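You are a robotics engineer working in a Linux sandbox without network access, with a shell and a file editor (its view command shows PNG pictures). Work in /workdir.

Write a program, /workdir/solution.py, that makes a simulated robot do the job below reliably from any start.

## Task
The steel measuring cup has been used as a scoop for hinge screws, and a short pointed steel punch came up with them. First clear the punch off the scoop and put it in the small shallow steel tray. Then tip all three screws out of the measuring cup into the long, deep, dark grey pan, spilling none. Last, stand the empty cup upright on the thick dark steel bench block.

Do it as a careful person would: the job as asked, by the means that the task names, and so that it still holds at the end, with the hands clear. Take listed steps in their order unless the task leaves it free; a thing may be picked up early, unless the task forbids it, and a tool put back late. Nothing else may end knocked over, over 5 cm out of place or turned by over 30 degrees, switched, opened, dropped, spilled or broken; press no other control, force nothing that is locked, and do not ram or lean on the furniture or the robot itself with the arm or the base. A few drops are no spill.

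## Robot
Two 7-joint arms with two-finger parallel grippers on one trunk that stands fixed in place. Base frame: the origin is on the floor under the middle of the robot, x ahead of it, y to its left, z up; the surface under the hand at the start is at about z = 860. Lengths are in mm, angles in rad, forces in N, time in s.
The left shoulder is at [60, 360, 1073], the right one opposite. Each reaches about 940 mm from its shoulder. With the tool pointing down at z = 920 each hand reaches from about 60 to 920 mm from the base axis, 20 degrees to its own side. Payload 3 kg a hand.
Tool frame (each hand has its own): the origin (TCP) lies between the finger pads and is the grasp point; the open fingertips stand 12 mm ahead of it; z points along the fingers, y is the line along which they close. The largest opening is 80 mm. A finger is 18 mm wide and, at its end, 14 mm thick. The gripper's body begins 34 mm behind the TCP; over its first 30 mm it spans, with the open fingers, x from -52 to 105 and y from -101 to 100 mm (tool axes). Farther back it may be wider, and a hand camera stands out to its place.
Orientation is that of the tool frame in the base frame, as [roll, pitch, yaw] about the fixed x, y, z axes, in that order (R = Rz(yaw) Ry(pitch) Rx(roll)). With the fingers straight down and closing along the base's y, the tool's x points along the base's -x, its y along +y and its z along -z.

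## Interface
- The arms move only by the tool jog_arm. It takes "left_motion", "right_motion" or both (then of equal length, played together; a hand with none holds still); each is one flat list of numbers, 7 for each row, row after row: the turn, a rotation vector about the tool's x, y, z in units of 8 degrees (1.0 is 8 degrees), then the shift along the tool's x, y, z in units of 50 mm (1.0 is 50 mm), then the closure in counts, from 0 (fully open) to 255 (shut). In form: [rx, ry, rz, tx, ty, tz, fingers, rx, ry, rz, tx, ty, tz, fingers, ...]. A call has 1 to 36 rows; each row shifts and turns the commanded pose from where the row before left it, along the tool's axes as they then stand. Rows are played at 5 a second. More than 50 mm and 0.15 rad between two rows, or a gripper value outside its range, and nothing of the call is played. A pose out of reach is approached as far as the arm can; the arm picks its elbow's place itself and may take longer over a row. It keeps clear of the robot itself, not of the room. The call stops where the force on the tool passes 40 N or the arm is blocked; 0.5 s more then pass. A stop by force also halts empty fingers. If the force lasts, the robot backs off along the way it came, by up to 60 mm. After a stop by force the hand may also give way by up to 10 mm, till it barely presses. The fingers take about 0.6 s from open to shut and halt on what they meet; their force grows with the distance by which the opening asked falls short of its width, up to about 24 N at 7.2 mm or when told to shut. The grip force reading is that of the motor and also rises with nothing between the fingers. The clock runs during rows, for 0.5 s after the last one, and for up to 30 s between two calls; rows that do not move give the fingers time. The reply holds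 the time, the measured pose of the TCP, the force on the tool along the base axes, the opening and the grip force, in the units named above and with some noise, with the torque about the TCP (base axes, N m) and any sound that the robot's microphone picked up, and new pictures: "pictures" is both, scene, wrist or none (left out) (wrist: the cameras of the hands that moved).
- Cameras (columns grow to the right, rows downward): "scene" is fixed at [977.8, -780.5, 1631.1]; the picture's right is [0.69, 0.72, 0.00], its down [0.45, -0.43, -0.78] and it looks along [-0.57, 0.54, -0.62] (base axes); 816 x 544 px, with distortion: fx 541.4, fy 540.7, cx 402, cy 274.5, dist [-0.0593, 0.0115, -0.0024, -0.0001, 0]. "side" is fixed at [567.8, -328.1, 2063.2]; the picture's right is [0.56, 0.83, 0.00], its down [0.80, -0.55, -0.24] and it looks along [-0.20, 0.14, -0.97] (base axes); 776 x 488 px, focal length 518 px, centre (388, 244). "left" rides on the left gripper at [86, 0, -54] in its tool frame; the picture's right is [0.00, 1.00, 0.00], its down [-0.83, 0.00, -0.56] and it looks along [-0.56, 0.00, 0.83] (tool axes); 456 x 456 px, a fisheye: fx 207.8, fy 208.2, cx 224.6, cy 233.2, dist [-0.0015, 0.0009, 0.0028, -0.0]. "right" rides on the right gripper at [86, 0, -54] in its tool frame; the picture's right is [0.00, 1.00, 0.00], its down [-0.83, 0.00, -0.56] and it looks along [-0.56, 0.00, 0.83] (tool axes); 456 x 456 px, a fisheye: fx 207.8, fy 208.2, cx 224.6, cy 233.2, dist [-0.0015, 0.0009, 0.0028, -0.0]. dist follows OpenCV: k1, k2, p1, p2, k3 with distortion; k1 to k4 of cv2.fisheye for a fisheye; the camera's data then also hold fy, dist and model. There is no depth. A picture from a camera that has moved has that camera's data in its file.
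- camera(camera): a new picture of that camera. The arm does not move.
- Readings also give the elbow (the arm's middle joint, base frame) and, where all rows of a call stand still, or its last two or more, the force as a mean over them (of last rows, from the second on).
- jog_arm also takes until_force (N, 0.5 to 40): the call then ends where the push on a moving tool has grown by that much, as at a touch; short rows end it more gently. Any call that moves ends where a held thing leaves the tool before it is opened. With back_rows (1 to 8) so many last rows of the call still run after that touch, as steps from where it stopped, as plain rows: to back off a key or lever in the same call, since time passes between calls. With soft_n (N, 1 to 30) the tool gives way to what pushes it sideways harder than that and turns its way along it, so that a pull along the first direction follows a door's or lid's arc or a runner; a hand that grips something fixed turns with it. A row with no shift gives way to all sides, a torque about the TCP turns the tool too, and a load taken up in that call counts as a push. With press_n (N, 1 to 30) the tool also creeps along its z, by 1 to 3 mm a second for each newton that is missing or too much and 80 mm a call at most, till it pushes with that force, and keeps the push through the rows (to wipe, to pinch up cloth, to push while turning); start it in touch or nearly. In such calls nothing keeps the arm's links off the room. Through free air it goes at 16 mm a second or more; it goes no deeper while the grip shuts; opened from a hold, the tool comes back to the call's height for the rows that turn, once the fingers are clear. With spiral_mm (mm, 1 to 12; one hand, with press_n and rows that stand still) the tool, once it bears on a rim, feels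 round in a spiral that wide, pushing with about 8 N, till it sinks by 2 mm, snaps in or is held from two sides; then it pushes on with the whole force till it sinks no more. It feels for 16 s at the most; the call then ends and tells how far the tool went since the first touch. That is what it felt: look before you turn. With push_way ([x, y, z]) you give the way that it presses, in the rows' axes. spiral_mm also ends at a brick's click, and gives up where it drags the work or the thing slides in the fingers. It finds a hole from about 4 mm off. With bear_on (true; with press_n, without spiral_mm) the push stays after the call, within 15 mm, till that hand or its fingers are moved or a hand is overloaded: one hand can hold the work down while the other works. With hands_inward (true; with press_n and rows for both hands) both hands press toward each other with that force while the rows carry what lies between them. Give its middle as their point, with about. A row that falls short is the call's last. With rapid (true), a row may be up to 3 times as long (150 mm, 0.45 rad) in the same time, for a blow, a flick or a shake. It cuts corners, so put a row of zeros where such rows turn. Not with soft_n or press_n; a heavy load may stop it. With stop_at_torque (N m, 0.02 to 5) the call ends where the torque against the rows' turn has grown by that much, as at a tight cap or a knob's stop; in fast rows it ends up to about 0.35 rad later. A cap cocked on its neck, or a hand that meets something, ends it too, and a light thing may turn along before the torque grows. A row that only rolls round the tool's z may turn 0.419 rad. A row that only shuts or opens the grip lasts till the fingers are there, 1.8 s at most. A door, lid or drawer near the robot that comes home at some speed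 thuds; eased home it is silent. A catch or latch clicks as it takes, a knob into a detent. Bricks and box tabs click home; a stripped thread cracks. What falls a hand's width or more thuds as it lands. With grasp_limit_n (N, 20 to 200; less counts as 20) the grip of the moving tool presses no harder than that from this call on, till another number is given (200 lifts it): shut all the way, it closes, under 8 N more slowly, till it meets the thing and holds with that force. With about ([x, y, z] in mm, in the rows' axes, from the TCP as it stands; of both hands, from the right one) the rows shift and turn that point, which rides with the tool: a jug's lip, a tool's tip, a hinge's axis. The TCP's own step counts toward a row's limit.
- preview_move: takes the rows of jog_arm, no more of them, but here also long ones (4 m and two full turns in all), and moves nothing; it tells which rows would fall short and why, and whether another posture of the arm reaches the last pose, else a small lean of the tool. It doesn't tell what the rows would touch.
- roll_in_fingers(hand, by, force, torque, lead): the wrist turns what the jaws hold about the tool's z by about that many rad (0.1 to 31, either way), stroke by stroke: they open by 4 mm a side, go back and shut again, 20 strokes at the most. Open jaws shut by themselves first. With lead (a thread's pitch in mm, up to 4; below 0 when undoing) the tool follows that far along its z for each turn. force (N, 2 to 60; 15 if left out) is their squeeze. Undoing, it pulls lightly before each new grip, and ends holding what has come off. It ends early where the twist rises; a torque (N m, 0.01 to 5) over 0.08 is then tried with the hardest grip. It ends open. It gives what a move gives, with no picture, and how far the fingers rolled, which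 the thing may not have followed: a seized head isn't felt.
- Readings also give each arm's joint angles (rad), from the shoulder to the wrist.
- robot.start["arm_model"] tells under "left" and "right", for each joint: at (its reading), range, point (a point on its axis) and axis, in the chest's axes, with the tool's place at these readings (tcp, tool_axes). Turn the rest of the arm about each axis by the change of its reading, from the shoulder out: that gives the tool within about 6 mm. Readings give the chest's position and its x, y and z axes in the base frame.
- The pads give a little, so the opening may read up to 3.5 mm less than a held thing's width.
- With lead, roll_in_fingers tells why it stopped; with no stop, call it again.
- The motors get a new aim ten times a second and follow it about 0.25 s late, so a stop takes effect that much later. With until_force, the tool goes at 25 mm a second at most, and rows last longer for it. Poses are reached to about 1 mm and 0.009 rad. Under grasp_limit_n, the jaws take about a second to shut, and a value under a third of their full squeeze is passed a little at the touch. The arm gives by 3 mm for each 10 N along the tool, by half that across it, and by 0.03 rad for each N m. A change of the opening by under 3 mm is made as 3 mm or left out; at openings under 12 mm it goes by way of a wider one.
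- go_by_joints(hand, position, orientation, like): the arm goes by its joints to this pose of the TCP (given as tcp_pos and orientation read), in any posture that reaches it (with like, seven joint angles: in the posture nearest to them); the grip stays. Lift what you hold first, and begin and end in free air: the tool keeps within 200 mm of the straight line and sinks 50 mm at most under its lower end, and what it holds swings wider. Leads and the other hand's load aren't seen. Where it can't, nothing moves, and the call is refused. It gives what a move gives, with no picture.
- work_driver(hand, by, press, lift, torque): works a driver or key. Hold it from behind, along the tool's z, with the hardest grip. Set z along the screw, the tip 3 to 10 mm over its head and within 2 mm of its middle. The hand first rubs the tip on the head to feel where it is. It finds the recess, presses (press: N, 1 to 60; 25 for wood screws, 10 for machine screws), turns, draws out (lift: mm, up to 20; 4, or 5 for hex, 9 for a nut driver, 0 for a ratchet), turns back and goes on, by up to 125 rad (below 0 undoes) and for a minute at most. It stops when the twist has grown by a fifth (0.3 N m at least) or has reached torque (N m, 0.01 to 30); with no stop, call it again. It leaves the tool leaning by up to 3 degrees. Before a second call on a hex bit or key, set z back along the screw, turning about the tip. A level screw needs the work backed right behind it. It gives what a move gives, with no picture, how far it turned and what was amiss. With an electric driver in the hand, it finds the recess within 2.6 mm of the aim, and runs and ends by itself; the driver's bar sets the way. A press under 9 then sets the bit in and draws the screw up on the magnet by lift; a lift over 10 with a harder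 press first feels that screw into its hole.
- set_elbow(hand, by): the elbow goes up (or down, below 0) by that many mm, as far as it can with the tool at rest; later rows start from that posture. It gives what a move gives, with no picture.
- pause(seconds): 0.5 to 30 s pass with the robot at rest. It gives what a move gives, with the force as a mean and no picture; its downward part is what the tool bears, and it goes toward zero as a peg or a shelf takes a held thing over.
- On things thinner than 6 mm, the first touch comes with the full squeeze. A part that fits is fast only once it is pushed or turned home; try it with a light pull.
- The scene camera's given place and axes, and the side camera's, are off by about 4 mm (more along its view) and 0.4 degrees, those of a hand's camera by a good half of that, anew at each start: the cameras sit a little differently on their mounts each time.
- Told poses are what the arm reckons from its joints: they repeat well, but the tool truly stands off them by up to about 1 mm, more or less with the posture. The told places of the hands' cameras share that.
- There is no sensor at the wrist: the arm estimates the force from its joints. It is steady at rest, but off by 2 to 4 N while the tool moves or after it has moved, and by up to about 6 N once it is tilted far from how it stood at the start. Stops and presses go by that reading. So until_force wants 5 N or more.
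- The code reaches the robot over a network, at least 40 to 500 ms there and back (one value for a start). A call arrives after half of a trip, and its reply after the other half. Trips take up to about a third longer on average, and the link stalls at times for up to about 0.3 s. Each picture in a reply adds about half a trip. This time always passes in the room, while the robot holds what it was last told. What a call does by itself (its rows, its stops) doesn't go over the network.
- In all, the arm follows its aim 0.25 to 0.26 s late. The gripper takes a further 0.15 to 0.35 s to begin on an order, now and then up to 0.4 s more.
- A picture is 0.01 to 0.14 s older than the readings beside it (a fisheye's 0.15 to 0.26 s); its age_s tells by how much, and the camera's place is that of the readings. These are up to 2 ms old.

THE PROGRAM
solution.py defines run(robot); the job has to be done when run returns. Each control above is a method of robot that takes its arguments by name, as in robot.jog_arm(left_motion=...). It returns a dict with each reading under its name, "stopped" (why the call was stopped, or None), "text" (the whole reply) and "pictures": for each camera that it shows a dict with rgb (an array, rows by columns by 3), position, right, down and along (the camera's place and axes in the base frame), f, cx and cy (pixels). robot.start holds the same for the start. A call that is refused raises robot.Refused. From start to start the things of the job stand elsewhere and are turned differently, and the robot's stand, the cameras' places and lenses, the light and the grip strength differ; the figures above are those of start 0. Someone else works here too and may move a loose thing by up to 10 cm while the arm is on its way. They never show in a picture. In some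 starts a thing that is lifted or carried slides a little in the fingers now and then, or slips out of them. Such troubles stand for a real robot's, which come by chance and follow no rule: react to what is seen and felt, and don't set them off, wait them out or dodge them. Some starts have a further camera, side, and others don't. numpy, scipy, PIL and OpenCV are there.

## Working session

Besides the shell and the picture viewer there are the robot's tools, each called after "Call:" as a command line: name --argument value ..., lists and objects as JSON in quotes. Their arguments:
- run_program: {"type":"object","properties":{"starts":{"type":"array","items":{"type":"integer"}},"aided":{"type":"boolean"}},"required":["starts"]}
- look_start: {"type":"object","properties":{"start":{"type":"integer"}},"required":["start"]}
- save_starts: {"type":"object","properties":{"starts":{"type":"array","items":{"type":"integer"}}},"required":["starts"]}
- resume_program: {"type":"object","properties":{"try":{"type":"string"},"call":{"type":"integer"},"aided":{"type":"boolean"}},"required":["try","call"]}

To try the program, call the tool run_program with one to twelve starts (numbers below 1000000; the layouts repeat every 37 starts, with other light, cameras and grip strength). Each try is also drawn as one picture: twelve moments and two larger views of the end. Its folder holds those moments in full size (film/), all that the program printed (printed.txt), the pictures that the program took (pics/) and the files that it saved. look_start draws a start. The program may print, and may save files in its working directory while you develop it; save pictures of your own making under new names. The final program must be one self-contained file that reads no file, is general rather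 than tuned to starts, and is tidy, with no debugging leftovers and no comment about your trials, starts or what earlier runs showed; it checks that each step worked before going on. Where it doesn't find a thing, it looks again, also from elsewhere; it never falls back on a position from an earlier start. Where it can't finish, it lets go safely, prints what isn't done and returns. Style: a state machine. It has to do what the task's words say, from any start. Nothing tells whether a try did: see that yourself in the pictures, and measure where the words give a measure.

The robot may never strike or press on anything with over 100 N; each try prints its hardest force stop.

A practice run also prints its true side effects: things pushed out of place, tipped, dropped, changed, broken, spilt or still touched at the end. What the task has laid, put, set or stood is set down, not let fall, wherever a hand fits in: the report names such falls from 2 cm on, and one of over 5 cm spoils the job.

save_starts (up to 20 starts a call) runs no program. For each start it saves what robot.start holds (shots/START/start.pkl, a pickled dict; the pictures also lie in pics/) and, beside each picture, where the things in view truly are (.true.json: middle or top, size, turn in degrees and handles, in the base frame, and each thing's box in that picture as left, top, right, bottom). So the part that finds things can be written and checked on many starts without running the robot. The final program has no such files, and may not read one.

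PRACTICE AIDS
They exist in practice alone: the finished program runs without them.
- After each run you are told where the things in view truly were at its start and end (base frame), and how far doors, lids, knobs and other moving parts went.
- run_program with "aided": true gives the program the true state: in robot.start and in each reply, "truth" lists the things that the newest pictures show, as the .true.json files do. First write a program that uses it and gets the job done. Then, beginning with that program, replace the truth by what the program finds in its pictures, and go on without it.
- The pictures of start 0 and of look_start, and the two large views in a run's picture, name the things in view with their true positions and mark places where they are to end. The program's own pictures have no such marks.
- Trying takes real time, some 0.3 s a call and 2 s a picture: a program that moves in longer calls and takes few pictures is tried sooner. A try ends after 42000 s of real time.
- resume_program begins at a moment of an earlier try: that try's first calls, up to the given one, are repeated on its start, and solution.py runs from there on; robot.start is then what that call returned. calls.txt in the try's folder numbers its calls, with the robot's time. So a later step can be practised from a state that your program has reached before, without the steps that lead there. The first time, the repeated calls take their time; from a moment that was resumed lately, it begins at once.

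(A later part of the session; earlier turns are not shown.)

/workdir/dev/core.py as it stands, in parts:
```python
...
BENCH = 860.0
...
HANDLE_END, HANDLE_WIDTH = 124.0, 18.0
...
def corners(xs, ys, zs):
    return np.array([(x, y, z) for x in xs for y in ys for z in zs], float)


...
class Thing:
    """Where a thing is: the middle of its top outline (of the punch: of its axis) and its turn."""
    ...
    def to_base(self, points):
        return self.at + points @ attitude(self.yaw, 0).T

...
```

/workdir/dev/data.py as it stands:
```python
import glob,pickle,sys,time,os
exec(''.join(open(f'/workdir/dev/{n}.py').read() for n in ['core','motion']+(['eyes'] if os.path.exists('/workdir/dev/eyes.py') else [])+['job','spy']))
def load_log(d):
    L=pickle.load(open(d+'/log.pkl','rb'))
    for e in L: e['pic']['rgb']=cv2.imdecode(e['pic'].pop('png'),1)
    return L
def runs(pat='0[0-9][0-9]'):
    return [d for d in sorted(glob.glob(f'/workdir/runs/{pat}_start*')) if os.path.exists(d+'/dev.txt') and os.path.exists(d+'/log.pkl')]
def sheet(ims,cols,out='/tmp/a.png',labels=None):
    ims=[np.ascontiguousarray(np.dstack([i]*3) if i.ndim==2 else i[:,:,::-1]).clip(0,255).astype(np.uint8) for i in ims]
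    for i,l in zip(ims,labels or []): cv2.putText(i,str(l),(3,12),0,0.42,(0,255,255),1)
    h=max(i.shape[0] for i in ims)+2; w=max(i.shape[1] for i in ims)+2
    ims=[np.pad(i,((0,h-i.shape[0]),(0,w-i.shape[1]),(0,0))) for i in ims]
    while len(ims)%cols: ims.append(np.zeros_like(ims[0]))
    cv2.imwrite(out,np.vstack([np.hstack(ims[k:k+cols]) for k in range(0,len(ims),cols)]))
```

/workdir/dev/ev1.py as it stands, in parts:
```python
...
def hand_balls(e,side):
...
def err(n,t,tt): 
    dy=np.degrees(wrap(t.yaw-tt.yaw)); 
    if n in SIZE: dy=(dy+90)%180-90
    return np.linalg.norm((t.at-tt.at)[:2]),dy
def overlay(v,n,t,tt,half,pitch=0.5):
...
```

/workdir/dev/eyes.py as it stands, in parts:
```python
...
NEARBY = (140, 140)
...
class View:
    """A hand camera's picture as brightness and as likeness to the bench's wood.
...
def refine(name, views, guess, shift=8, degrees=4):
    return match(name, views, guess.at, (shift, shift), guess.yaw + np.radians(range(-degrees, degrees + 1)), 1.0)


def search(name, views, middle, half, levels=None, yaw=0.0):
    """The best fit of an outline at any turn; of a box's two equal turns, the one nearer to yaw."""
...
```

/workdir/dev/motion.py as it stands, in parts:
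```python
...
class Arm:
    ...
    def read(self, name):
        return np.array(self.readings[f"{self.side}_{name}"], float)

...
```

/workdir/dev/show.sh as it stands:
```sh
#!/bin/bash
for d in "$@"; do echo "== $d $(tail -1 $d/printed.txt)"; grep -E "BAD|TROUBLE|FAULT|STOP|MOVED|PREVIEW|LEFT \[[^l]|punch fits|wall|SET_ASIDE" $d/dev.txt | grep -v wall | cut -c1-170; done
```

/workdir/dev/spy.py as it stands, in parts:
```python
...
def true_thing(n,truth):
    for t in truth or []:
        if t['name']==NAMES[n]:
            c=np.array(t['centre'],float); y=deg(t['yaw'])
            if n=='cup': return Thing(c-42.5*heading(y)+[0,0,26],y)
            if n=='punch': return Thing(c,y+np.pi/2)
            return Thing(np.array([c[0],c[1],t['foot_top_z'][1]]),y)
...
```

```bash
cd /workdir; cat dev/job.py
```

```text
PUNCH_IN_TRAY = "put the punch in the tray"
SCREWS_IN_PAN = "tip all the screws into the pan"
CUP_ON_BLOCK = "stand the cup on the block"
# The job is given up once the weights of its troubles add up to more than this.
PATIENCE = 14

CARRY_HEIGHT = {"punch": BENCH + 108, "cup": BENCH + 142}
RESTING_HEIGHT = {"punch": PUNCH_RADIUS, "cup": CUP_HEIGHT}
REST = {"left": (400, 330, 1280), "right": (300, -640, 1250)}
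SURVEY_X, SURVEY_Y = (470, 560, 400), {"left": (0, 260), "right": (-250, -500)}
# The punch is too long to lie straight in the tray, so it goes along a diagonal.
DIAGONALS = np.radians([34, -34, 146, -146])
# How far the cup is tipped, degrees, and how high its lip then is over the pan's rim.
TIPPING = [(0, 72), (25, 64), (50, 50), (70, 35), (90, 20), (105, 20), (120, 20)]
ALL_YAWS = np.radians(np.arange(0, 360, 15))


class OutOfReach(Trouble):
    """The working arm has no fit way to do a step."""


@dataclass
class Hold:
    """How a thing sits in the hand while it is level: the TCP's offset from it along the hand's
    heading, the hand's pitch, and the hand's yaw less its own."""
    name: str
    grip: np.ndarray
    lean: float
    twist: float = 0.0

    @property
    def carry_height(self):
        return CARRY_HEIGHT[self.name] + self.grip[2]

    def pose(self, at, yaw, tip=0.0):
        yaw = yaw + self.twist
        return np.array([*(at + attitude(yaw, -tip) @ self.grip), yaw, self.lean - tip])

    def thing(self, pose):
        return Thing(pose[:3] - attitude(pose[3], pose[4] - self.lean) @ self.grip, pose[3] - self.twist)

    def bulk(self, pose):
        """Sets of corners around the held thing."""
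        parts = [corners((-60, 60), (-11, 11), (-9, 9))]
        if self.name == "cup":
            parts = [np.array([(CUP_RADIUS + 4) * heading(yaw) for yaw in ALL_YAWS]), corners((30, 100), (-13, 13), (0,))]
        return [pose[:3] + (part - self.grip) @ attitude(pose[3], pose[4] - self.lean).T for part in parts]

    def taking(self, thing):
        """Poses near and at the grasp."""
        grasp = self.pose(thing.at, thing.yaw)
        return [shifted(grasp, z=45), grasp]

    def setting_down(self, at, yaw):
        """Poses near and on a point of a surface."""
        down = self.pose(at + (0, 0, RESTING_HEIGHT[self.name]), yaw)
        return [shifted(down, z=30), down]


# The cup is pinched by the edges of its handle, with the camera looking into it.
CUP_HOLDS = [Hold("cup", np.array([70.0, 0.0, -2.0]), deg(lean)) for lean in (45, 35)]
# The punch is pinched at its balance point, either way round, the hand leaning along it as reach asks.
PUNCH_HOLDS = [Hold("punch", np.array([-12 * way, 0, 6.5 + 3 * abs(math.sin(lean))]), way * lean, twist)
               for way, twist in ((1, 0.0), (-1, np.pi)) for lean in np.radians([-33, -25, -15, 0, 15, 25])]


def looking_down_on(point, height, yaws=ALL_YAWS[::2], pitch=deg(25)):
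    """Poses that put the hand's camera at a height straight above a point."""
    poses = [np.array([point[0], point[1], height, yaw, pitch]) for yaw in yaws]
    return [shifted(pose, *-tool_axes(pose) @ CAMERA_AT) for pose in poses]


class State(Enum):
    SURVEY = auto()
    TAKE_PUNCH = auto()
    LAY_PUNCH = auto()
    TAKE_CUP = auto()
    TIP_CUP = auto()
    STAND_CUP = auto()
    SET_ASIDE = auto()
    CHANGE_ARMS = auto()
    FINISH = auto()
    END = auto()


# For each step of the job, the state for an empty hand and the state for a full one.
STEPS = {PUNCH_IN_TRAY: (State.TAKE_PUNCH, State.LAY_PUNCH),
         SCREWS_IN_PAN: (State.TAKE_CUP, State.TIP_CUP),
         CUP_ON_BLOCK: (State.TAKE_CUP, State.STAND_CUP)}


class Job:
    """The state machine: each state is a method that returns the next state or raises Trouble."""

    def __init__(self, robot):
        self.robot = robot
        readings = dict(robot.start)
        self.arm, self.idle_arm = Arm(robot, "left", readings), Arm(robot, "right", readings)
        self.hold = None
        self.things, self.missing = {}, {"pan", "block", "tray", "cup"}
        self.overview, self.walls = [], []
        self.to_do, self.given_up = list(STEPS), []
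        self.troubles = self.surveys = 0

    def run(self):
        state = State.SURVEY
        while state is not State.END:
            note(state.name)  #DEV
            try:
                state = getattr(self, state.name.lower())()
            except (Trouble, self.robot.Refused) as trouble:
                print(f"{state.name}: {trouble}")
                SPY.say(f"   TROUBLE {trouble}")  #DEV
                state = self.after_trouble(state, trouble)
        not_done = self.given_up + self.to_do
        print("Not done: " + "; ".join(not_done) if not_done else "The job is done.")

    def next_step(self):
        over = self.troubles - PATIENCE
        if over > 0 or not self.to_do:
            return State.SET_ASIDE if self.hold and over < 6 else State.FINISH
        return State.SURVEY if self.missing else STEPS[self.to_do[0]][self.hold is not None]

    def after_trouble(self, state, trouble):
        self.troubles += getattr(trouble, "weight", 1)
        if self.hold and not self.arm.gripping:
            fallen = self.hold.thing(self.arm.pose)
            fallen.at[2] = BENCH + RESTING_HEIGHT[self.hold.name]
            self.things[self.hold.name], self.hold = fallen, None
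            self.arm.hold_still(5)
        elif self.hold:
            self.arm.move([*self.arm.pose[:4], self.hold.lean], swing=0.1)
        if state is State.FINISH:
            return State.END
        if isinstance(trouble, OutOfReach) and self.troubles <= PATIENCE:
            return State.SET_ASIDE if self.hold else State.CHANGE_ARMS
        return self.next_step()

    # Planning

    def rate(self, arm, tasks, height, other_balls):
        """The ways to the tasks' starts and how awkward the tasks are by them; infinite if unfit."""
        boxes = self.walls + [(*thing.at[:2], thing.yaw, SIZE[name][0] / 2, SIZE[name][1] / 2, thing.at[2])
                              for name, thing in self.things.items() if name in SIZE]
        paths = arm.approaches(np.array(tasks, float), height)
        costs, overhang = path_costs(arm.kinematics, arm.read("joint angles"), arm.pose, paths, boxes, other_balls)
        # Tall things stand at the back of the bench, so the hand had better stay in front of the work.
        back = max([thing.at[0] for name, thing in self.things.items() if name != "punch"], default=np.inf) + 50
        costs += 0.2 * np.clip(overhang - back, 0, 100)
        return paths.reshape(4, len(tasks), -1, 5), costs.reshape(4, -1)

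    def plan(self, arm, tasks, bias=0.0):
        """The least awkward of the tasks: its number and the way to its start."""
        hold = arm is self.arm and self.hold
        other_balls = (self.idle_arm if arm is self.arm else self.arm).balls()
        paths, costs = self.rate(arm, tasks, hold.carry_height if hold else TRAVEL_HEIGHT, other_balls)
        note_plan(arm, None, (costs + bias).ravel(), paths)  #DEV
        costs += bias
        for _ in range(10):
            best = np.unravel_index(costs.argmin(), costs.shape)
            if costs[best] == np.inf:
                break
            if arm.can_follow(paths[best]):
                return best[1], paths[best][:4]
            costs[best] = np.inf
            costs[:, best[1]] += UNFIT
        raise OutOfReach(f"the {arm.side} arm has no way there")

    def travel(self, arm, poses):
        """Takes a hand to the handiest of the poses."""
        arm.go(self.plan(arm, [[pose] for pose in poses])[1])

    def rest(self, arm):
        self.travel(arm, [(*REST[arm.side], yaw, 0) for yaw in ALL_YAWS[::2]])

    def home_in(self, name, make_tasks, bias=0.0):
        """Goes to the start of the handiest task on a thing, looking at it from above and again on
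        arrival, and plans anew if it is not where it was. Returns the task's number and its poses."""
        fault(self, name)  #DEV
        for _ in range(4):
            number, way = self.plan(self.arm, make_tasks(), bias)
            way = fault(self, name, way)  #DEV
            self.arm.go(way[:3])
            if not self.look_again(name):
                continue
            if way[3, 2] < way[2, 2] - 10:
                self.arm.go(make_tasks()[number][0], pace=20)
                if not self.look_again(name):
                    continue
            return number, make_tasks()[number]
        raise Trouble(f"the {name} is somewhere else at every look")

    # Looking

    def view(self, arm, *in_the_way):
        picture = arm.picture()
        held = self.hold.bulk(arm.pose) if self.hold and arm is self.arm else []
        return View(picture, [*arm.fingers(), *held, *in_the_way])

    def look_again(self, name):
        """Brings the place of a thing and of its tall neighbours up to date, from a step aside if
        need be; true if the thing is about where it was."""
        note(f"look {name}", self)  #DEV
        before, views = self.things[name], [self.view(self.arm)]
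        for other in ("pan", "block"):
            thing = self.things[other]
            if name not in ("pan", "block") and math.dist(thing.at[:2], before.at[:2]) < 280:
                now = track(other, views, thing) or thing
                self.things[other] = thing if now.is_near(thing) else now
        now = track(name, views, before)
        if now is None:
            here = self.arm.pose
            with suppress(OutOfReach):
                self.travel(self.arm, [shifted(here, *170 * heading(here[3] + deg(side))) for side in (-125, -90, 90, 125)])
                note(f"aside {name}", self)  #DEV
                now = track(name, views + [self.view(self.arm)], before)
            if now and now.is_near(before):
                self.travel(self.arm, [here])
        if now is None:
            self.missing |= {name} - {"punch"}
            raise Trouble(f"the {name} is not to be seen")
        self.things[name] = now
        report(name, now)  #DEV
        return now.is_near(before)

    def spot_punch(self):
        """Looks straight down for the punch, from another height at each trouble."""
        for _ in range(3):
            last = self.things.get("punch", self.things["cup"])
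            self.travel(self.arm, looking_down_on(last.at, 1120 + 30 * (self.troubles % 3)))
            if math.dist(last.at[:2], self.things["cup"].at[:2]) > 200 or self.look_again("cup"):
                break
        cup = self.things["cup"]
        note("spot punch", self)  #DEV
        handle = cup.to_base(corners((66, HANDLE_END + 4), (-14, 14), (0,)))
        punch = find_punch([self.view(self.arm, handle)], cup, self.things.get("punch") or cup)
        if punch is None:
            raise Trouble("the punch is not to be seen")
        report("punch", punch)  #DEV
        self.things["punch"] = punch

    def punch_is_in_tray(self):
        ends = self.things["punch"].to_base(corners((-PUNCH_LENGTH / 2, PUNCH_LENGTH / 2), (0,), (0,)))
        SPY.say('   ends', outline_distance("tray", self.things["tray"].to_own(ends)))  #DEV
        return outline_distance("tray", self.things["tray"].to_own(ends)).max() < 2

    # Handling

    def pinch(self, hold, poses, width):
        self.arm.go(poses, pace=15)
        self.arm.set_opening(0)
        self.hold = hold
        if abs(self.arm.read("opening") - width) > 4:
            self.let_go()
            raise Trouble(f"the fingers did not close on the {hold.name} properly")
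        self.arm.go(shifted(self.arm.pose, z=15), pace=10)
        self.arm.go(self.arm.raised(self.arm.pose, hold.carry_height), pace=20)
        note(f"lifted {hold.name}", self), self.arm.picture()  #DEV

    def set_down(self, task):
        near, down = task
        self.arm.go([near, shifted(down, z=10)], pace=12)
        self.arm.move(shifted(down, z=-8), pace=3, eased=False, until_force=5)
        note(f"down dz={self.arm.pose[2] - down[2]:.1f}", self, True)  #DEV
        name, thing = self.hold.name, self.hold.thing(down)
        self.let_go()
        self.things[name] = thing

    def let_go(self):
        self.arm.set_opening(30 if self.hold.name == "punch" else 45)
        self.hold = None
        self.arm.go(self.arm.raised(self.arm.pose, self.arm.pose[2] + 40), pace=20)

    # States

    def survey(self):
        """Looks over the bench with both hands, from other places each time."""
        x = SURVEY_X[self.surveys % len(SURVEY_X)]
        self.surveys += 1
        self.overview = []
        for arm in (self.arm, self.idle_arm):
            for y in SURVEY_Y[arm.side]:
                poses = looking_down_on((x, y), 1330, [0], deg(8))
                if self.hold and arm is self.arm:
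                    poses = [self.hold.pose((x, y, CARRY_HEIGHT[self.hold.name]), yaw) for yaw in ALL_YAWS[::2]]
                with suppress(OutOfReach):
                    self.travel(arm, poses)
                self.overview.append(self.view(arm))
        self.rest(self.idle_arm)
        if not self.walls:
            self.walls = [(0, left_end_of_bench(self.overview) + 560, 0, 1000, 500, 3000)]
            SPY.say('   wall', self.walls[0][1] - 500)  #DEV
        for name in sorted(self.missing):
            thing = search(name, self.overview, *WORK_AREA)
            report(name, thing)  #DEV
            if thing.score > SURE:
                self.things[name] = thing
                self.missing.remove(name)
        if self.missing:
            raise Trouble("not to be seen: " + ", ".join(sorted(self.missing)))
        return self.next_step()

    def take_punch(self):
        self.arm.aim_opening(32)
        self.spot_punch()
        if self.punch_is_in_tray():
            self.to_do.remove(PUNCH_IN_TRAY)
            return self.next_step()
        # From close by the punch hardly stands out against the cup, so there the hand steers by the cup.
        guide = "cup" if math.dist(self.things["punch"].at, self.things["cup"].at) < CUP_RADIUS else "punch"
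        punch, guide_before = self.things["punch"], self.things[guide]

        def task(hold, diagonal):
            taking = hold.taking(Thing(punch.at + self.things[guide].at - guide_before.at, punch.yaw))
            if diagonal is None:
                return taking
            laying = self.laying(hold, diagonal)
            return [*taking, *self.arm.raised([taking[1], laying[0]], hold.carry_height), *laying]

        def take(diagonals):
            ways = [(hold, diagonal) for hold in PUNCH_HOLDS for diagonal in diagonals]
            number, poses = self.home_in(guide, lambda: [task(*way) for way in ways],
                                         [4 * abs(hold.lean) + hold.twist for hold, _ in ways])
            if not self.things[guide].is_near(guide_before):
                raise Trouble("the punch has been moved")
            self.pinch(ways[number][0], poses[:2], 2 * PUNCH_RADIUS)

        try:
            take(DIAGONALS)
        except OutOfReach:
            take([None])
        return State.LAY_PUNCH

    def laying(self, hold, diagonal):
        tray = self.things["tray"]
        yaw = tray.yaw + diagonal
        return hold.setting_down(np.array([*tray.at[:2], BENCH + 2]) + 2 * heading(yaw), yaw)

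    def lay_punch(self):
        _, task = self.home_in("tray", lambda: [self.laying(self.hold, diagonal) for diagonal in DIAGONALS])
        self.set_down(task)
        self.arm.go(self.arm.raised(self.arm.pose, BENCH + 140))
        self.look_again("tray")
        note("look punch", self)  #DEV
        self.things["punch"] = refine("punch", [self.view(self.arm)], self.things["punch"], 25, 15)
        report("punch", self.things["punch"])  #DEV
        if self.things["punch"].score < POSSIBLE + 0.05 or not self.punch_is_in_tray():
            raise Trouble("the punch is not seen to lie within the tray")
        self.to_do.remove(PUNCH_IN_TRAY)
        return self.next_step()

    def take_cup(self):
        self.arm.aim_opening(45)
        number, task = self.home_in("cup", lambda: [hold.taking(self.things["cup"]) for hold in CUP_HOLDS], [0, UNFIT])
        self.pinch(CUP_HOLDS[number], task, HANDLE_WIDTH)
        return self.next_step()

    def tip_cup(self):
        def tasks():
            pan = self.things["pan"]
            return [[self.hold.pose(pan.at + (0, 0, lift) + attitude(yaw, -deg(tip)) @ (CUP_RADIUS, 0, 0), yaw, deg(tip))
                     for tip, lift in TIPPING] for yaw in ALL_YAWS]

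        _, task = self.home_in("pan", tasks, 3 * np.sin(ALL_YAWS - self.things["pan"].yaw) ** 2)
        self.arm.go(task[:2], swing=0.1)
        if not self.look_again("pan"):
            raise Trouble("the pan has been moved")
        for attempt in range(3):
            self.arm.go(task[1:5], swing=0.1, eased=False)
            self.arm.go(task[5:], swing=0.04, eased=False)
            self.arm.go([shifted(task[-1], z=8), task[-1]] * 3 * attempt + [task[-1]], eased=False)
            self.arm.hold_still(3)
            self.arm.go(task[-2::-1], eased=False)
            note("upright", self)  #DEV
            if cup_is_empty(View(self.arm.picture()), self.hold.thing(self.arm.pose)):
                break
        else:
            self.given_up.append(SCREWS_IN_PAN)
        self.to_do.remove(SCREWS_IN_PAN)
        return self.next_step()

    def stand_cup(self):
        _, task = self.home_in("block", lambda: [self.hold.setting_down(self.things["block"].at, yaw) for yaw in ALL_YAWS])
        self.set_down(task)
        self.arm.go(self.arm.raised(self.arm.pose, BENCH + 200))
        self.look_again("cup")
        cup = self.things["block"].to_own(self.things["cup"].at)
        if cup[2] < CUP_HEIGHT - 10 or outline_distance("block", cup) > -CUP_RADIUS + 10:
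            raise Trouble("the cup does not stand well on the block")
        self.to_do.remove(CUP_ON_BLOCK)
        return self.next_step()

    def set_aside(self):
        """Sets the held thing down on bare bench where the other arm can take it."""
        note("spots", self)  #DEV
        others = {name: thing for name, thing in self.things.items() if name != self.hold.name}
        spots = bare_spots(self.overview + [self.view(self.arm)], others)
        tasks = [self.hold.setting_down(spot, yaw) for spot in spots for yaw in ALL_YAWS[::2]]
        if not tasks:
            raise Trouble("there is no bare spot on the bench")
        far_away = self.arm.balls() + (0, 0, 5000, 0)
        _, costs = self.rate(self.idle_arm, tasks, TRAVEL_HEIGHT, far_away)
        number, way = self.plan(self.arm, tasks, np.minimum(costs.min(0), 2 * UNFIT))
        self.arm.go(way)
        self.set_down(tasks[number])
        return State.CHANGE_ARMS

    def change_arms(self):
        self.rest(self.arm)
        self.arm, self.idle_arm = self.idle_arm, self.arm
        return self.next_step()

    def finish(self):
        if self.hold:
            lowest = self.hold.setting_down(np.array([0, 0, BENCH - 5]), 0)[1][2]
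            self.arm.move(at_height(self.arm.pose, lowest), pace=5, eased=False, until_force=5)
            self.let_go()
        with suppress(Trouble): self.travel(self.arm, looking_down_on(self.things["pan"].at, 1120)); note("end pan", self); self.arm.picture()  #DEV
        self.rest(self.arm)
        return State.END
```

```bash
cd /workdir; cat dev/main.py dev/spy.py dev/ev1.py; dev/show.sh runs/014_*
```

```text
def run(robot):
    Job(robot).run()


import pickle, time
np.set_printoptions(suppress=True,precision=1,linewidth=200)
NAMES={'tray':'screw tray','pan':'degreasing pan','block':'steel bench block','cup':'measuring cup','punch':'centre punch'}
EXTRA=True
def true_thing(n,truth):
    for t in truth or []:
        if t['name']==NAMES[n]:
            c=np.array(t['centre'],float); y=deg(t['yaw'])
            if n=='cup': return Thing(c-42.5*heading(y)+[0,0,26],y)
            if n=='punch': return Thing(c,y+np.pi/2)
            return Thing(np.array([c[0],c[1],t['foot_top_z'][1]]),y)
class Spy:
    def __init__(s,robot):
        s.r=robot; s.start=robot.start; s.Refused=robot.Refused; s.raw={}; s.log=[]; s.rd=dict(robot.start); s.tag='start'; s.job=None; s.f=open('dev.txt','w'); s.wasHeld=set(); s.note(robot.start)
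    def say(s,*a): print(f"{s.rd['time_s']:6.1f}",*a,file=s.f,flush=True)
    def note(s,rep):
        s.rd.update(rep); hold=s.job and s.job.hold
        if hold: s.wasHeld.add(NAMES[hold.name])
        if rep.get('pictures'):
            for t in rep.get('truth',[]):
                o=s.raw.get(t['name'])
                if hold and t['name']==NAMES[hold.name]:
                    a=s.job.arm; th=true_thing(hold.name,[t]); e=hold.thing(a.pose)
                    s.say(f"   inhand [{s.tag}]",hold.name,attitude(a.pose[3],0).T@(th.at-e.at),'tilt',t['tilt'],'dyaw',round(float(np.degrees(wrap(th.yaw-e.yaw)))),'open',a.read('opening'),a.read('gripper_force'))
                elif t['name'] in s.wasHeld:
                    s.wasHeld.discard(t['name']); s.say(f"   LEFT [{s.tag}]",t['name'],t['centre'],t['yaw'],'tilt',t['tilt'])
                elif t['name'] in NAMES.values() and o and (np.linalg.norm(np.subtract(o['centre'],t['centre']))>3 or abs(o['yaw']-t['yaw'])>3):
                    s.say(f"   MOVED [{s.tag}]",t['name'],o['centre'],o['yaw'],'->',t['centre'],t['yaw'],'tilt',t['tilt'])
                s.raw[t['name']]=t
            for c,p in rep['pictures'].items():
                p['truth']=rep.get('truth')
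                q={k:v for k,v in p.items() if k!='rgb'}; q['png']=cv2.imencode('.png',p['rgb'])[1]
                s.log.append(dict(tag=s.tag,cam=c,pic=q,truth=rep.get('truth'),hold=hold and dict(vars(hold)),arm=s.job and s.job.arm.side,things=s.job and {k:v and dict(vars(v)) for k,v in s.job.things.items()},
                    rd={k:v for k,v in s.rd.items() if k not in('pictures','truth','text','arm_model')}))
        if rep.get('stopped') and 'as much as was asked' not in rep['stopped']:
            a=s.job.arm; s.say(f"   STOP [{s.tag}]",rep['stopped'][:120],rep[a.side+'_tcp_pos'],rep[a.side+'_opening'])
        if 'fall short' in rep.get('text',''): s.say('   PREVIEW',rep['text'][:300].replace('\n',' '))
        if rep.get('heard'): s.say('   heard',rep['heard'])
        return rep
    def __getattr__(s,n): return lambda **k:s.note(getattr(s.r,n)(**k))
def note(tag,job=None,loud=False):
    SPY.tag=tag
    if job is None or loud: SPY.say(tag)
def note_plan(arm,hub,ranks,ways):
    best=ranks.argmin() if ranks.min()<np.inf else path_costs.terms.sum(1).argmin(); c=path_costs.terms[best].sum(); w=ways.reshape(len(ranks),-1,5)[best]
    if c>12: SPY.say('   plan',arm.side,'hub' if hub else '','cost',c.round(1),'rank',ranks[best].round(1),path_costs.terms[best].round(),np.degrees(w[[0,1,2,-1],3]).round(),np.degrees(w[3,4]).round())
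def print_fit(name,a,b):
    if 'SPY' in globals() and SPY: SPY.say(f"      track {name} stay {a.score:.2f} moved {b.score:.2f} d={np.linalg.norm(a.at-b.at):.0f}")
def report(name,t):
    tt=true_thing(name,list(SPY.raw.values()))
    if tt is None: SPY.say(f"   {name} {t.at} {np.degrees(t.yaw):.0f} score {t.score:.2f}"); return
    dy=np.degrees(wrap(t.yaw-tt.yaw)); dy=(dy+90)%180-90 if name in SIZE else dy
    bad=np.linalg.norm(t.at-tt.at)>9 or abs(dy)>4
    SPY.say(f"   {'BAD' if bad else 'err'} {name} {t.at-tt.at} {dy:.0f} score {t.score:.2f}")
FAULTS={}
def fault(job,name,way=None):
    """practice only: pretend a thing was moved (shift the belief) or drop what is held on the way"""
    f=FAULTS.get(name)
    if not f: return way
    rng=np.random.default_rng(int(job.arm.pose[0]*100))
    if way is None and f[0]=='shift':
        f.pop(0); t=job.things[name]; o=rng.uniform(40,100)*heading(rng.uniform(0,6.3))
        job.things[name]=Thing(t.at+o,t.yaw+rng.uniform(-.2,.2)); SPY.say('   FAULT shift',name,o)
    elif way is not None and isinstance(f[0],float):
        part=f.pop(0); a=job.arm; a.go([way[0],way[0]+part*step(way[0],way[1])]); SPY.say('   FAULT drop',a.pose[:3])
        a.set_opening(30); a.set_opening(0)
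    return way
def run(robot):
    global SPY
    SPY=Spy(robot); SPY.job=Job(SPY)
    try: SPY.job.run()
    finally: pickle.dump(SPY.log,open('log.pkl','wb'))
exec(open('/workdir/dev/data.py').read())
cv2.setNumThreads(1)
def hand_balls(e,side):
    rd=e['rd']; tcp=np.array(rd[side+'_tcp_pos']); R=Rotation.from_euler('xyz',rd[side+'_orientation']).as_matrix(); w=rd[side+'_opening']/2
    B=[tcp+np.vstack([corners((-12,12),(s*(w-4),s*(w+20)),(15,-12)),corners((-12,14),(s*(w/2+14),s*(w/2+50)),(-34,))])@R.T for s in(-1,1)]
    if e['hold'] and e['arm']==side:
        h=Hold(**e['hold']); yaw=math.atan2(-R[0,1],R[1,1]); pose=np.array([*tcp,yaw,math.atan2(-R[:,2]@heading(yaw),-R[2,2])])
        at=h.thing(pose).at; A=attitude(yaw,pose[4]-h.lean)
        if h.name=='cup': S=[np.array([43*heading(a) for a in ALL_YAWS]),corners((30,100),(-13,13),(0,))]
        else: S=[corners((-60,60),(-11,11),(-9,9))]
        B+=[at+p@A.T for p in S]
    return B
def V(e): return View(e['pic'],hand_balls(e,e['cam']) if e['cam'] in('left','right') else ())
def err(n,t,tt): 
    dy=np.degrees(wrap(t.yaw-tt.yaw)); 
    if n in SIZE: dy=(dy+90)%180-90
    return np.linalg.norm((t.at-tt.at)[:2]),dy
def overlay(v,n,t,tt,half,pitch=0.5):
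    P=tt.at+grid((half,half),pitch)
    im=cv2.remap(v.camera['rgb'],np.float32(v.project(P)[0]),None,1).astype(float)
    im=255*(im/max(np.percentile(im,98),1)).clip(0,1)**0.7
    w=v.sample(P)[2]; im[w<=0]*=(0.6,0.6,1)
    for th,col in((tt,(0,255,0)),(t,(255,0,0))):
        if th is None: continue
        m=(abs(outline_distance(n,th.to_own(P)))<pitch*0.55)&((np.indices(P.shape[:2]).sum(0)//3)%2==0); im[m]=col
    return im
class Quiet:
    def say(s,*a): pass
SPY=Quiet()
CUPBALL=39
def shield(n,t):
    if n=='cup': c=corners((-44,128),(-44,44),(0,-52))
    elif n=='punch': c=corners((-60,60),(-10,10),(-8,8))
    else: c=corners((-SIZE[n][0]/2-5,SIZE[n][0]/2+5),(-SIZE[n][1]/2-5,SIZE[n][1]/2+5),(0,-SIZE[n][2]))
    return t.at+c@attitude(t.yaw,0).T
def best_view(vs,p): return max(vs,key=lambda v:v.sample(p+np.zeros((5,5,3)))[2][2,2])
== runs/014_start10 Not done: put the punch in the tray; tip all the screws into the pan; stand the cup on the block
  36.3       punch fits [0.63, 0.18, 0.76]
  36.3    TROUBLE the punch is not to be seen
  45.0       punch fits [0.68]
  67.6    FAULT drop [393.  224.  975.8]
  77.0    TROUBLE the left hand has lost what it held
  82.3    LEFT [spot punch] centre punch [429.0, 240.0, 867.0] 46.0 tilt 135
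  82.3       punch fits [0.44, 0.28, 0.64]
  82.3    TROUBLE the punch is not to be seen
  86.4       punch fits [0.34, 0.19, 0.65]
  86.4    TROUBLE the punch is not to be seen
  90.6       punch fits [0.4, 0.27, 0.61]
  90.6    TROUBLE the punch is not to be seen
  94.8       punch fits [0.42, 0.27, 0.64]
  94.8    TROUBLE the punch is not to be seen
  98.9       punch fits [0.35, 0.24, 0.57]
  98.9    TROUBLE the punch is not to be seen
 103.2       punch fits [0.36, 0.24, 0.59]
 103.2    TROUBLE the punch is not to be seen
 107.4       punch fits [0.39, 0.25, 0.65]
 107.4    TROUBLE the punch is not to be seen
 111.6       punch fits [0.35, 0.24, 0.61]
 111.6    TROUBLE the punch is not to be seen
 115.9       punch fits [0.37, 0.26, 0.59]
 115.9    TROUBLE the punch is not to be seen
 120.1       punch fits [0.46, 0.26, 0.61]
 120.1    TROUBLE the punch is not to be seen
 124.2       punch fits [0.35, 0.26, 0.58]
 124.2    TROUBLE the punch is not to be seen
 128.4       punch fits [0.38, 0.27, 0.66]
 128.4    TROUBLE the punch is not to be seen
 132.8       punch fits [0.44, 0.22, 0.63]
 132.8    TROUBLE the punch is not to be seen
== runs/014_start11 Not done: put the punch in the tray; tip all the screws into the pan; stand the cup on the block
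  35.1       punch fits [0.65]
  54.9    FAULT drop [423.3 164.2 974.6]
  61.5    TROUBLE the left hand has lost what it held
  70.3    LEFT [spot punch] centre punch [445.0, 162.0, 867.0] -88.0 tilt 45
  70.3       punch fits [0.52, 0.14, 0.69]
  70.3    TROUBLE the punch is not to be seen
  73.9       punch fits [0.69]
  73.9    BAD punch [-33. 107.  51.] 110 score 0.69
  92.3    TROUBLE the fingers did not close on the punch properly
  95.6    MOVED [look cup] measuring cup [400.0, 292.0, 886.0] 90.0 -> [407.0, 294.0, 886.0] 93.0 tilt 0
  98.9       punch fits [0.35, 0.35, 0.62]
  98.9    TROUBLE the punch is not to be seen
 106.4       punch fits [0.43, 0.35, 0.67]
 106.4    TROUBLE the punch is not to be seen
 113.6       punch fits [0.36, 0.34, 0.69]
 113.6    TROUBLE the punch is not to be seen
 120.8       punch fits [0.34, 0.35, 0.61]
 120.8    TROUBLE the punch is not to be seen
 128.1       punch fits [0.38, 0.34, 0.65]
 128.1    TROUBLE the punch is not to be seen
 135.5       punch fits [0.34, 0.34, 0.68]
 135.5    TROUBLE the punch is not to be seen
 142.6       punch fits [0.31, 0.35, 0.61]
 142.6    TROUBLE the punch is not to be seen
 149.8       punch fits [0.36, 0.35, 0.61]
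 149.8    TROUBLE the punch is not to be seen
 157.0       punch fits [0.36, 0.32, 0.65]
 157.0    TROUBLE the punch is not to be seen
 164.3       punch fits [0.3, 0.34, 0.63]
 164.3    TROUBLE the punch is not to be seen
 171.5       punch fits [0.35, 0.34, 0.61]
 171.5    TROUBLE the punch is not to be seen
 178.5       punch fits [0.39, 0.34, 0.66]
 178.5    TROUBLE the punch is not to be seen
== runs/014_start12 Not done: put the punch in the tray; tip all the screws into the pan; stand the cup on the block
  41.0       punch fits [0.68]
  65.5    FAULT drop [419.3 159.1 975.7]
  79.0    TROUBLE the left hand has lost what it held
  84.6    LEFT [spot punch] centre punch [432.0, 140.0, 867.0] -142.0 tilt 0
  84.6    MOVED [spot punch] degreasing pan [357.0, -24.0, 895.0] 70.0 -> [367.0, -81.0, 895.0] 70.0 tilt 0
  84.6       punch fits [0.33, 0.2, 0.69]
  84.6    TROUBLE the punch is not to be seen
  89.0       punch fits [0.33, 0.22, 0.72]
  89.0    TROUBLE the punch is not to be seen
  93.4       punch fits [0.34, 0.23, 0.73]
  93.4    TROUBLE the punch is not to be seen
  97.9       punch fits [0.34, 0.21, 0.71]
  97.9    TROUBLE the punch is not to be seen
 102.3       punch fits [0.36, 0.25, 0.72]
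 102.3    TROUBLE the punch is not to be seen
 106.8       punch fits [0.34, 0.22, 0.7]
 106.8    TROUBLE the punch is not to be seen
 111.5       punch fits [0.33, 0.29, 0.71]
 111.5    TROUBLE the punch is not to be seen
 116.1       punch fits [0.33, 0.25, 0.72]
 116.1    TROUBLE the punch is not to be seen
 120.7       punch fits [0.32, 0.22, 0.72]
 120.7    TROUBLE the punch is not to be seen
 125.7       punch fits [0.34, 0.22, 0.68]
 125.7    TROUBLE the punch is not to be seen
 130.5       punch fits [0.36, 0.22, 0.69]
 130.5    TROUBLE the punch is not to be seen
 135.1       punch fits [0.32, 0.22, 0.69]
 135.1    TROUBLE the punch is not to be seen
 139.8       punch fits [0.33, 0.27, 0.72]
 139.8    TROUBLE the punch is not to be seen
 144.2       punch fits [0.34, 0.24, 0.68]
 144.2    TROUBLE the punch is not to be seen
== runs/014_start13 Not done: put the punch in the tray; tip all the screws into the pan; stand the cup on the block
  38.0       punch fits [0.69]
  59.0    FAULT drop [474.6 166.8 974.6]
  66.1    TROUBLE the left hand has lost what it held
  73.5    LEFT [spot punch] centre punch [491.0, 165.0, 867.0] -99.0 tilt 0
  73.5       punch fits [0.43, 0.19, 0.69]
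  73.5    TROUBLE the punch is not to be seen
  77.7       punch fits [0.51, 0.18, 0.65]
  77.7    TROUBLE the punch is not to be seen
  81.7       punch fits [0.34, 0.19, 0.64]
  81.7    TROUBLE the punch is not to be seen
  85.6       punch fits [0.43, 0.17, 0.62]
  85.6    TROUBLE the punch is not to be seen
  89.6       punch fits [0.51, 0.16, 0.68]
  89.6    TROUBLE the punch is not to be seen
  93.7       punch fits [0.34, 0.2, 0.66]
  93.7    TROUBLE the punch is not to be seen
  97.6       punch fits [0.45, 0.19, 0.58]
  97.6    TROUBLE the punch is not to be seen
 101.7       punch fits [0.52, 0.18, 0.7]
 101.7    TROUBLE the punch is not to be seen
 105.8       punch fits [0.34, 0.18, 0.62]
 105.8    TROUBLE the punch is not to be seen
 110.0       punch fits [0.42, 0.16, 0.63]
 110.0    TROUBLE the punch is not to be seen
 114.0       punch fits [0.47, 0.16, 0.6]
 114.0    TROUBLE the punch is not to be seen
 118.2       punch fits [0.33, 0.17, 0.66]
 118.2    TROUBLE the punch is not to be seen
 122.3       punch fits [0.44, 0.2, 0.58]
 122.3    TROUBLE the punch is not to be seen
 126.5       punch fits [0.5, 0.17, 0.66]
 126.5    TROUBLE the punch is not to be seen
== runs/014_start24 Not done: put the punch in the tray; tip all the screws into the pan; stand the cup on the block
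  41.0       punch fits [0.66]
  65.3    FAULT drop [495.5  46.9 975.4]
  72.7    TROUBLE the left hand has lost what it held
  85.0    LEFT [spot punch] centre punch [518.0, 38.0, 867.0] 96.0 tilt 90
  85.0       punch fits [0.36, 0.24, 0.69]
  85.0    TROUBLE the punch is not to be seen
  89.6       punch fits [0.38, 0.22, 0.69]
  89.6    TROUBLE the punch is not to be seen
  94.1       punch fits [0.32, 0.22, 0.67]
  94.1    TROUBLE the punch is not to be seen
  98.7       punch fits [0.38, 0.22, 0.67]
  98.7    TROUBLE the punch is not to be seen
 103.3       punch fits [0.36, 0.24, 0.71]
 103.3    TROUBLE the punch is not to be seen
 108.6       punch fits [0.32, 0.21, 0.71]
 108.6    TROUBLE the punch is not to be seen
 114.0       punch fits [0.37, 0.21, 0.67]
 114.0    TROUBLE the punch is not to be seen
 118.7       punch fits [0.37, 0.21, 0.69]
 118.7    TROUBLE the punch is not to be seen
 123.3       punch fits [0.32, 0.21, 0.67]
 123.3    TROUBLE the punch is not to be seen
 128.0       punch fits [0.37, 0.19, 0.66]
 128.0    TROUBLE the punch is not to be seen
 132.7       punch fits [0.37, 0.23, 0.69]
 132.7    TROUBLE the punch is not to be seen
 137.4       punch fits [0.31, 0.22, 0.69]
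 137.4    TROUBLE the punch is not to be seen
 142.1       punch fits [0.37, 0.21, 0.72]
 142.1    TROUBLE the punch is not to be seen
 146.8       punch fits [0.34, 0.24, 0.71]
 146.8    TROUBLE the punch is not to be seen
 152.5    TROUBLE the left arm has no way there
```

```bash
cd /workdir; cat dev/data.py; cat > /tmp/p1.py <<'E'
exec(open('/workdir/dev/ev1.py').read())
ims=[]
for d in runs('014_*'):
    L=load_log(d)
    es=[e for e in L if e['tag']=='spot punch']
    for k,e in enumerate(es[:5]):
        tt=true_thing('punch',e['truth'])
        cup=Thing(**e['things']['cup'])
        handle = cup.to_base(corners((66, HANDLE_END + 4), (-14, 14), (0,)))
        v=View(e['pic'],hand_balls(e,e['cam'])+[handle])
        if tt is None: print(d,k,'no truth'); continue
        bef=Thing(**(e['things'].get('punch') or e['things']['cup']))
        f=search('punch',[v],bef.at,NEARBY)
        r=refine('punch',[v],tt,10,6)
        r2=refine('punch',[v],Thing(tt.at,tt.yaw+np.pi),10,6)
        print(d[-8:],k,tt.at,'wide',round(f.score,2),np.round(err('punch',f,tt)),'true',round(r.score,2),np.round(err('punch',r,tt)),'flip',round(r2.score,2))
        if k in (1,3): ims.append(overlay(v,'punch',f,tt,90,0.6))
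sheet(ims,5)
E
python /tmp/p1.py
```

```text
import glob,pickle,sys,time,os
exec(''.join(open(f'/workdir/dev/{n}.py').read() for n in ['core','motion']+(['eyes'] if os.path.exists('/workdir/dev/eyes.py') else [])+['job','spy']))
def load_log(d):
    L=pickle.load(open(d+'/log.pkl','rb'))
    for e in L: e['pic']['rgb']=cv2.imdecode(e['pic'].pop('png'),1)
    return L
def runs(pat='0[0-9][0-9]'):
    return [d for d in sorted(glob.glob(f'/workdir/runs/{pat}_start*')) if os.path.exists(d+'/dev.txt') and os.path.exists(d+'/log.pkl')]
def sheet(ims,cols,out='/tmp/a.png',labels=None):
    ims=[np.ascontiguousarray(np.dstack([i]*3) if i.ndim==2 else i[:,:,::-1]).clip(0,255).astype(np.uint8) for i in ims]
    for i,l in zip(ims,labels or []): cv2.putText(i,str(l),(3,12),0,0.42,(0,255,255),1)
    h=max(i.shape[0] for i in ims)+2; w=max(i.shape[1] for i in ims)+2
    ims=[np.pad(i,((0,h-i.shape[0]),(0,w-i.shape[1]),(0,0))) for i in ims]
    while len(ims)%cols: ims.append(np.zeros_like(ims[0]))
    cv2.imwrite(out,np.vstack([np.hstack(ims[k:k+cols]) for k in range(0,len(ims),cols)]))Traceback (most recent call last):
  File "/tmp/p1.py", line 18, in <module>
    sheet(ims,5)
    ~~~~~^^^^^^^
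  File "<string>", line 12, in sheet
ValueError: max() iterable argument is empty
```

```bash
cd /workdir; sed -i "s/runs('014_\*')/runs('014')/" /tmp/p1.py; python /tmp/p1.py
```

```text
_start10 0 [352. 299. 918.] wide 0.76 [  99. -169.] true 0.63 [5. 0.] flip 0.49
_start10 1 [352. 299. 918.] wide 0.75 [18.  0.] true 0.68 [6. 0.] flip 0.49
_start10 2 [429. 240. 867.] wide 0.64 [252.  53.] true 0.85 [7. 4.] flip 0.94
_start10 3 [429. 240. 867.] wide 0.65 [253.  54.] true 0.86 [11. -3.] flip 0.94
_start10 4 [429. 240. 867.] wide 0.61 [382.  34.] true 0.89 [11. -4.] flip 0.95
_start11 0 [401. 249. 918.] wide 0.71 [18.  1.] true 0.65 [4. 0.] flip 0.51
_start11 1 [445. 162. 867.] wide 0.69 [166.  68.] true 0.83 [8. 2.] flip 0.8
_start11 2 [445. 162. 867.] wide 0.81 [182.  66.] true 0.82 [5. 2.] flip 0.74
_start11 3 [445. 162. 867.] wide 0.62 [220. -92.] true 0.56 [ 6. -2.] flip 0.57
_start11 4 [445. 162. 867.] wide 0.67 [240.  82.] true 0.64 [4. 1.] flip 0.61
_start12 0 [401. 249. 918.] wide 0.73 [19.  1.] true 0.68 [5. 1.] flip 0.5
_start12 1 [432. 140. 867.] wide 0.69 [195. -57.] true 0.32 [14. -1.] flip 0.32
_start12 2 [432. 140. 867.] wide 0.72 [292. -59.] true 0.32 [14. -3.] flip 0.32
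_start12 3 [432. 140. 867.] wide 0.73 [266. -28.] true 0.32 [14. -2.] flip 0.32
_start12 4 [432. 140. 867.] wide 0.71 [196. -56.] true 0.32 [14. -2.] flip 0.32
_start13 0 [452. 249. 918.] wide 0.73 [18.  1.] true 0.69 [5. 1.] flip 0.49
_start13 1 [491. 165. 867.] wide 0.69 [311.  97.] true 0.93 [ 8. -2.] flip 0.9
_start13 2 [491. 165. 867.] wide 0.65 [305.  97.] true 0.89 [ 7. -2.] flip 0.81
_start13 3 [491. 165. 867.] wide 0.64 [ 251. -172.] true 0.93 [ 9. -2.] flip 0.84
_start13 4 [491. 165. 867.] wide 0.62 [372. 178.] true 0.93 [ 7. -3.] flip 0.83
_start24 0 [451.  99. 918.] wide 0.71 [16.  1.] true 0.66 [3. 1.] flip 0.47
_start24 1 [518.  38. 867.] wide 0.69 [301.  60.] true 0.6 [10. -2.] flip 0.67
_start24 2 [518.  38. 867.] wide 0.69 [300.  60.] true 0.66 [10.  1.] flip 0.69
_start24 3 [518.  38. 867.] wide 0.67 [301.  61.] true 0.59 [10.  1.] flip 0.63
_start24 4 [518.  38. 867.] wide 0.67 [301.  60.] true 0.6 [5. 2.] flip 0.69
```

View /tmp/a.png

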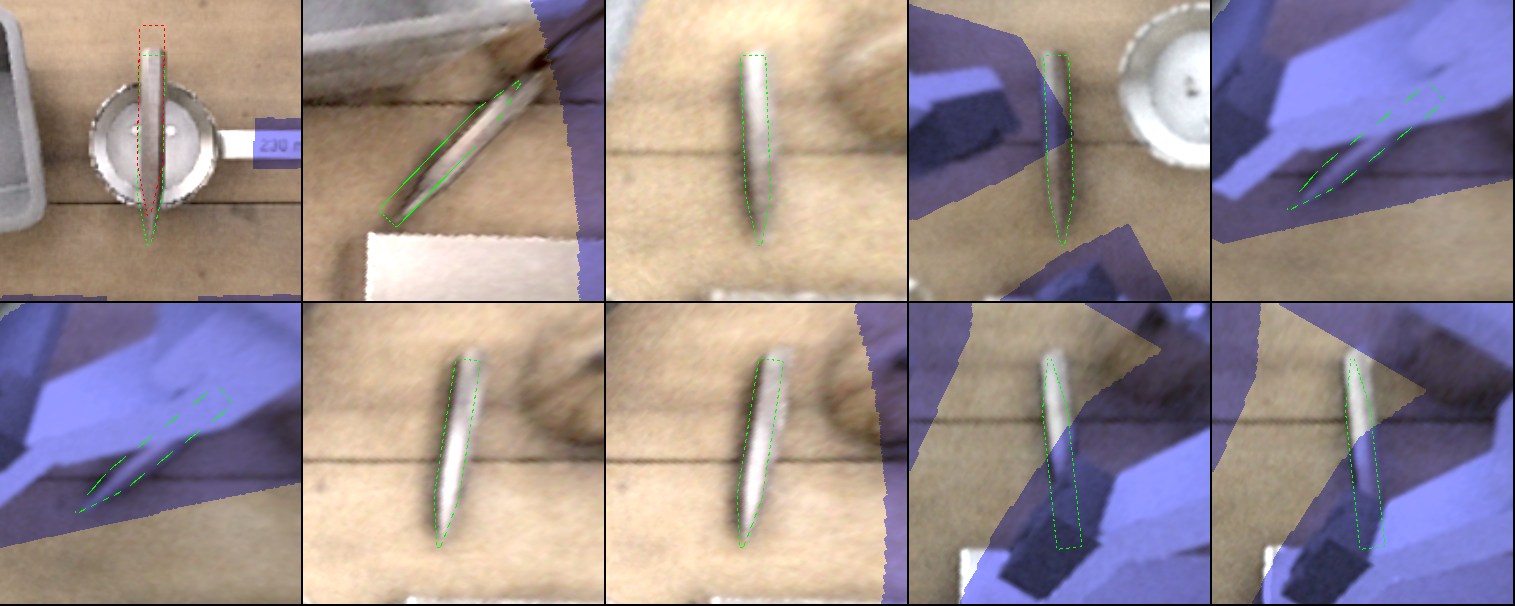

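```bash
cd /workdir; cat > /tmp/p2.py <<'E'
exec(open('/workdir/dev/ev1.py').read())
ims=[];lab=[]
for d in runs('014'):
    L=load_log(d)
    es=[e for e in L if e['tag']=='spot punch']
    for k,e in enumerate(es):
        tt=true_thing('punch',e['truth'])
        cup=Thing(**e['things']['cup'])
        handle = cup.to_base(corners((66, HANDLE_END + 4), (-14, 14), (0,)))
        v=View(e['pic'],hand_balls(e,e['cam'])+[handle])
        f=search("punch", [v], cup.at, (25, 25), [cup.at[2] - BENCH + 6])
        if f.score>0.5 and (k>0): ims.append(overlay(v,'punch',f,Thing(cup.at+(0,0,6),0),90,0.6)); lab.append(f'{d[-7:]} {k} {f.score:.2f}')
sheet(ims[:10],5,labels=lab)
E
python /tmp/p2.py
```

```text
(no output)
```

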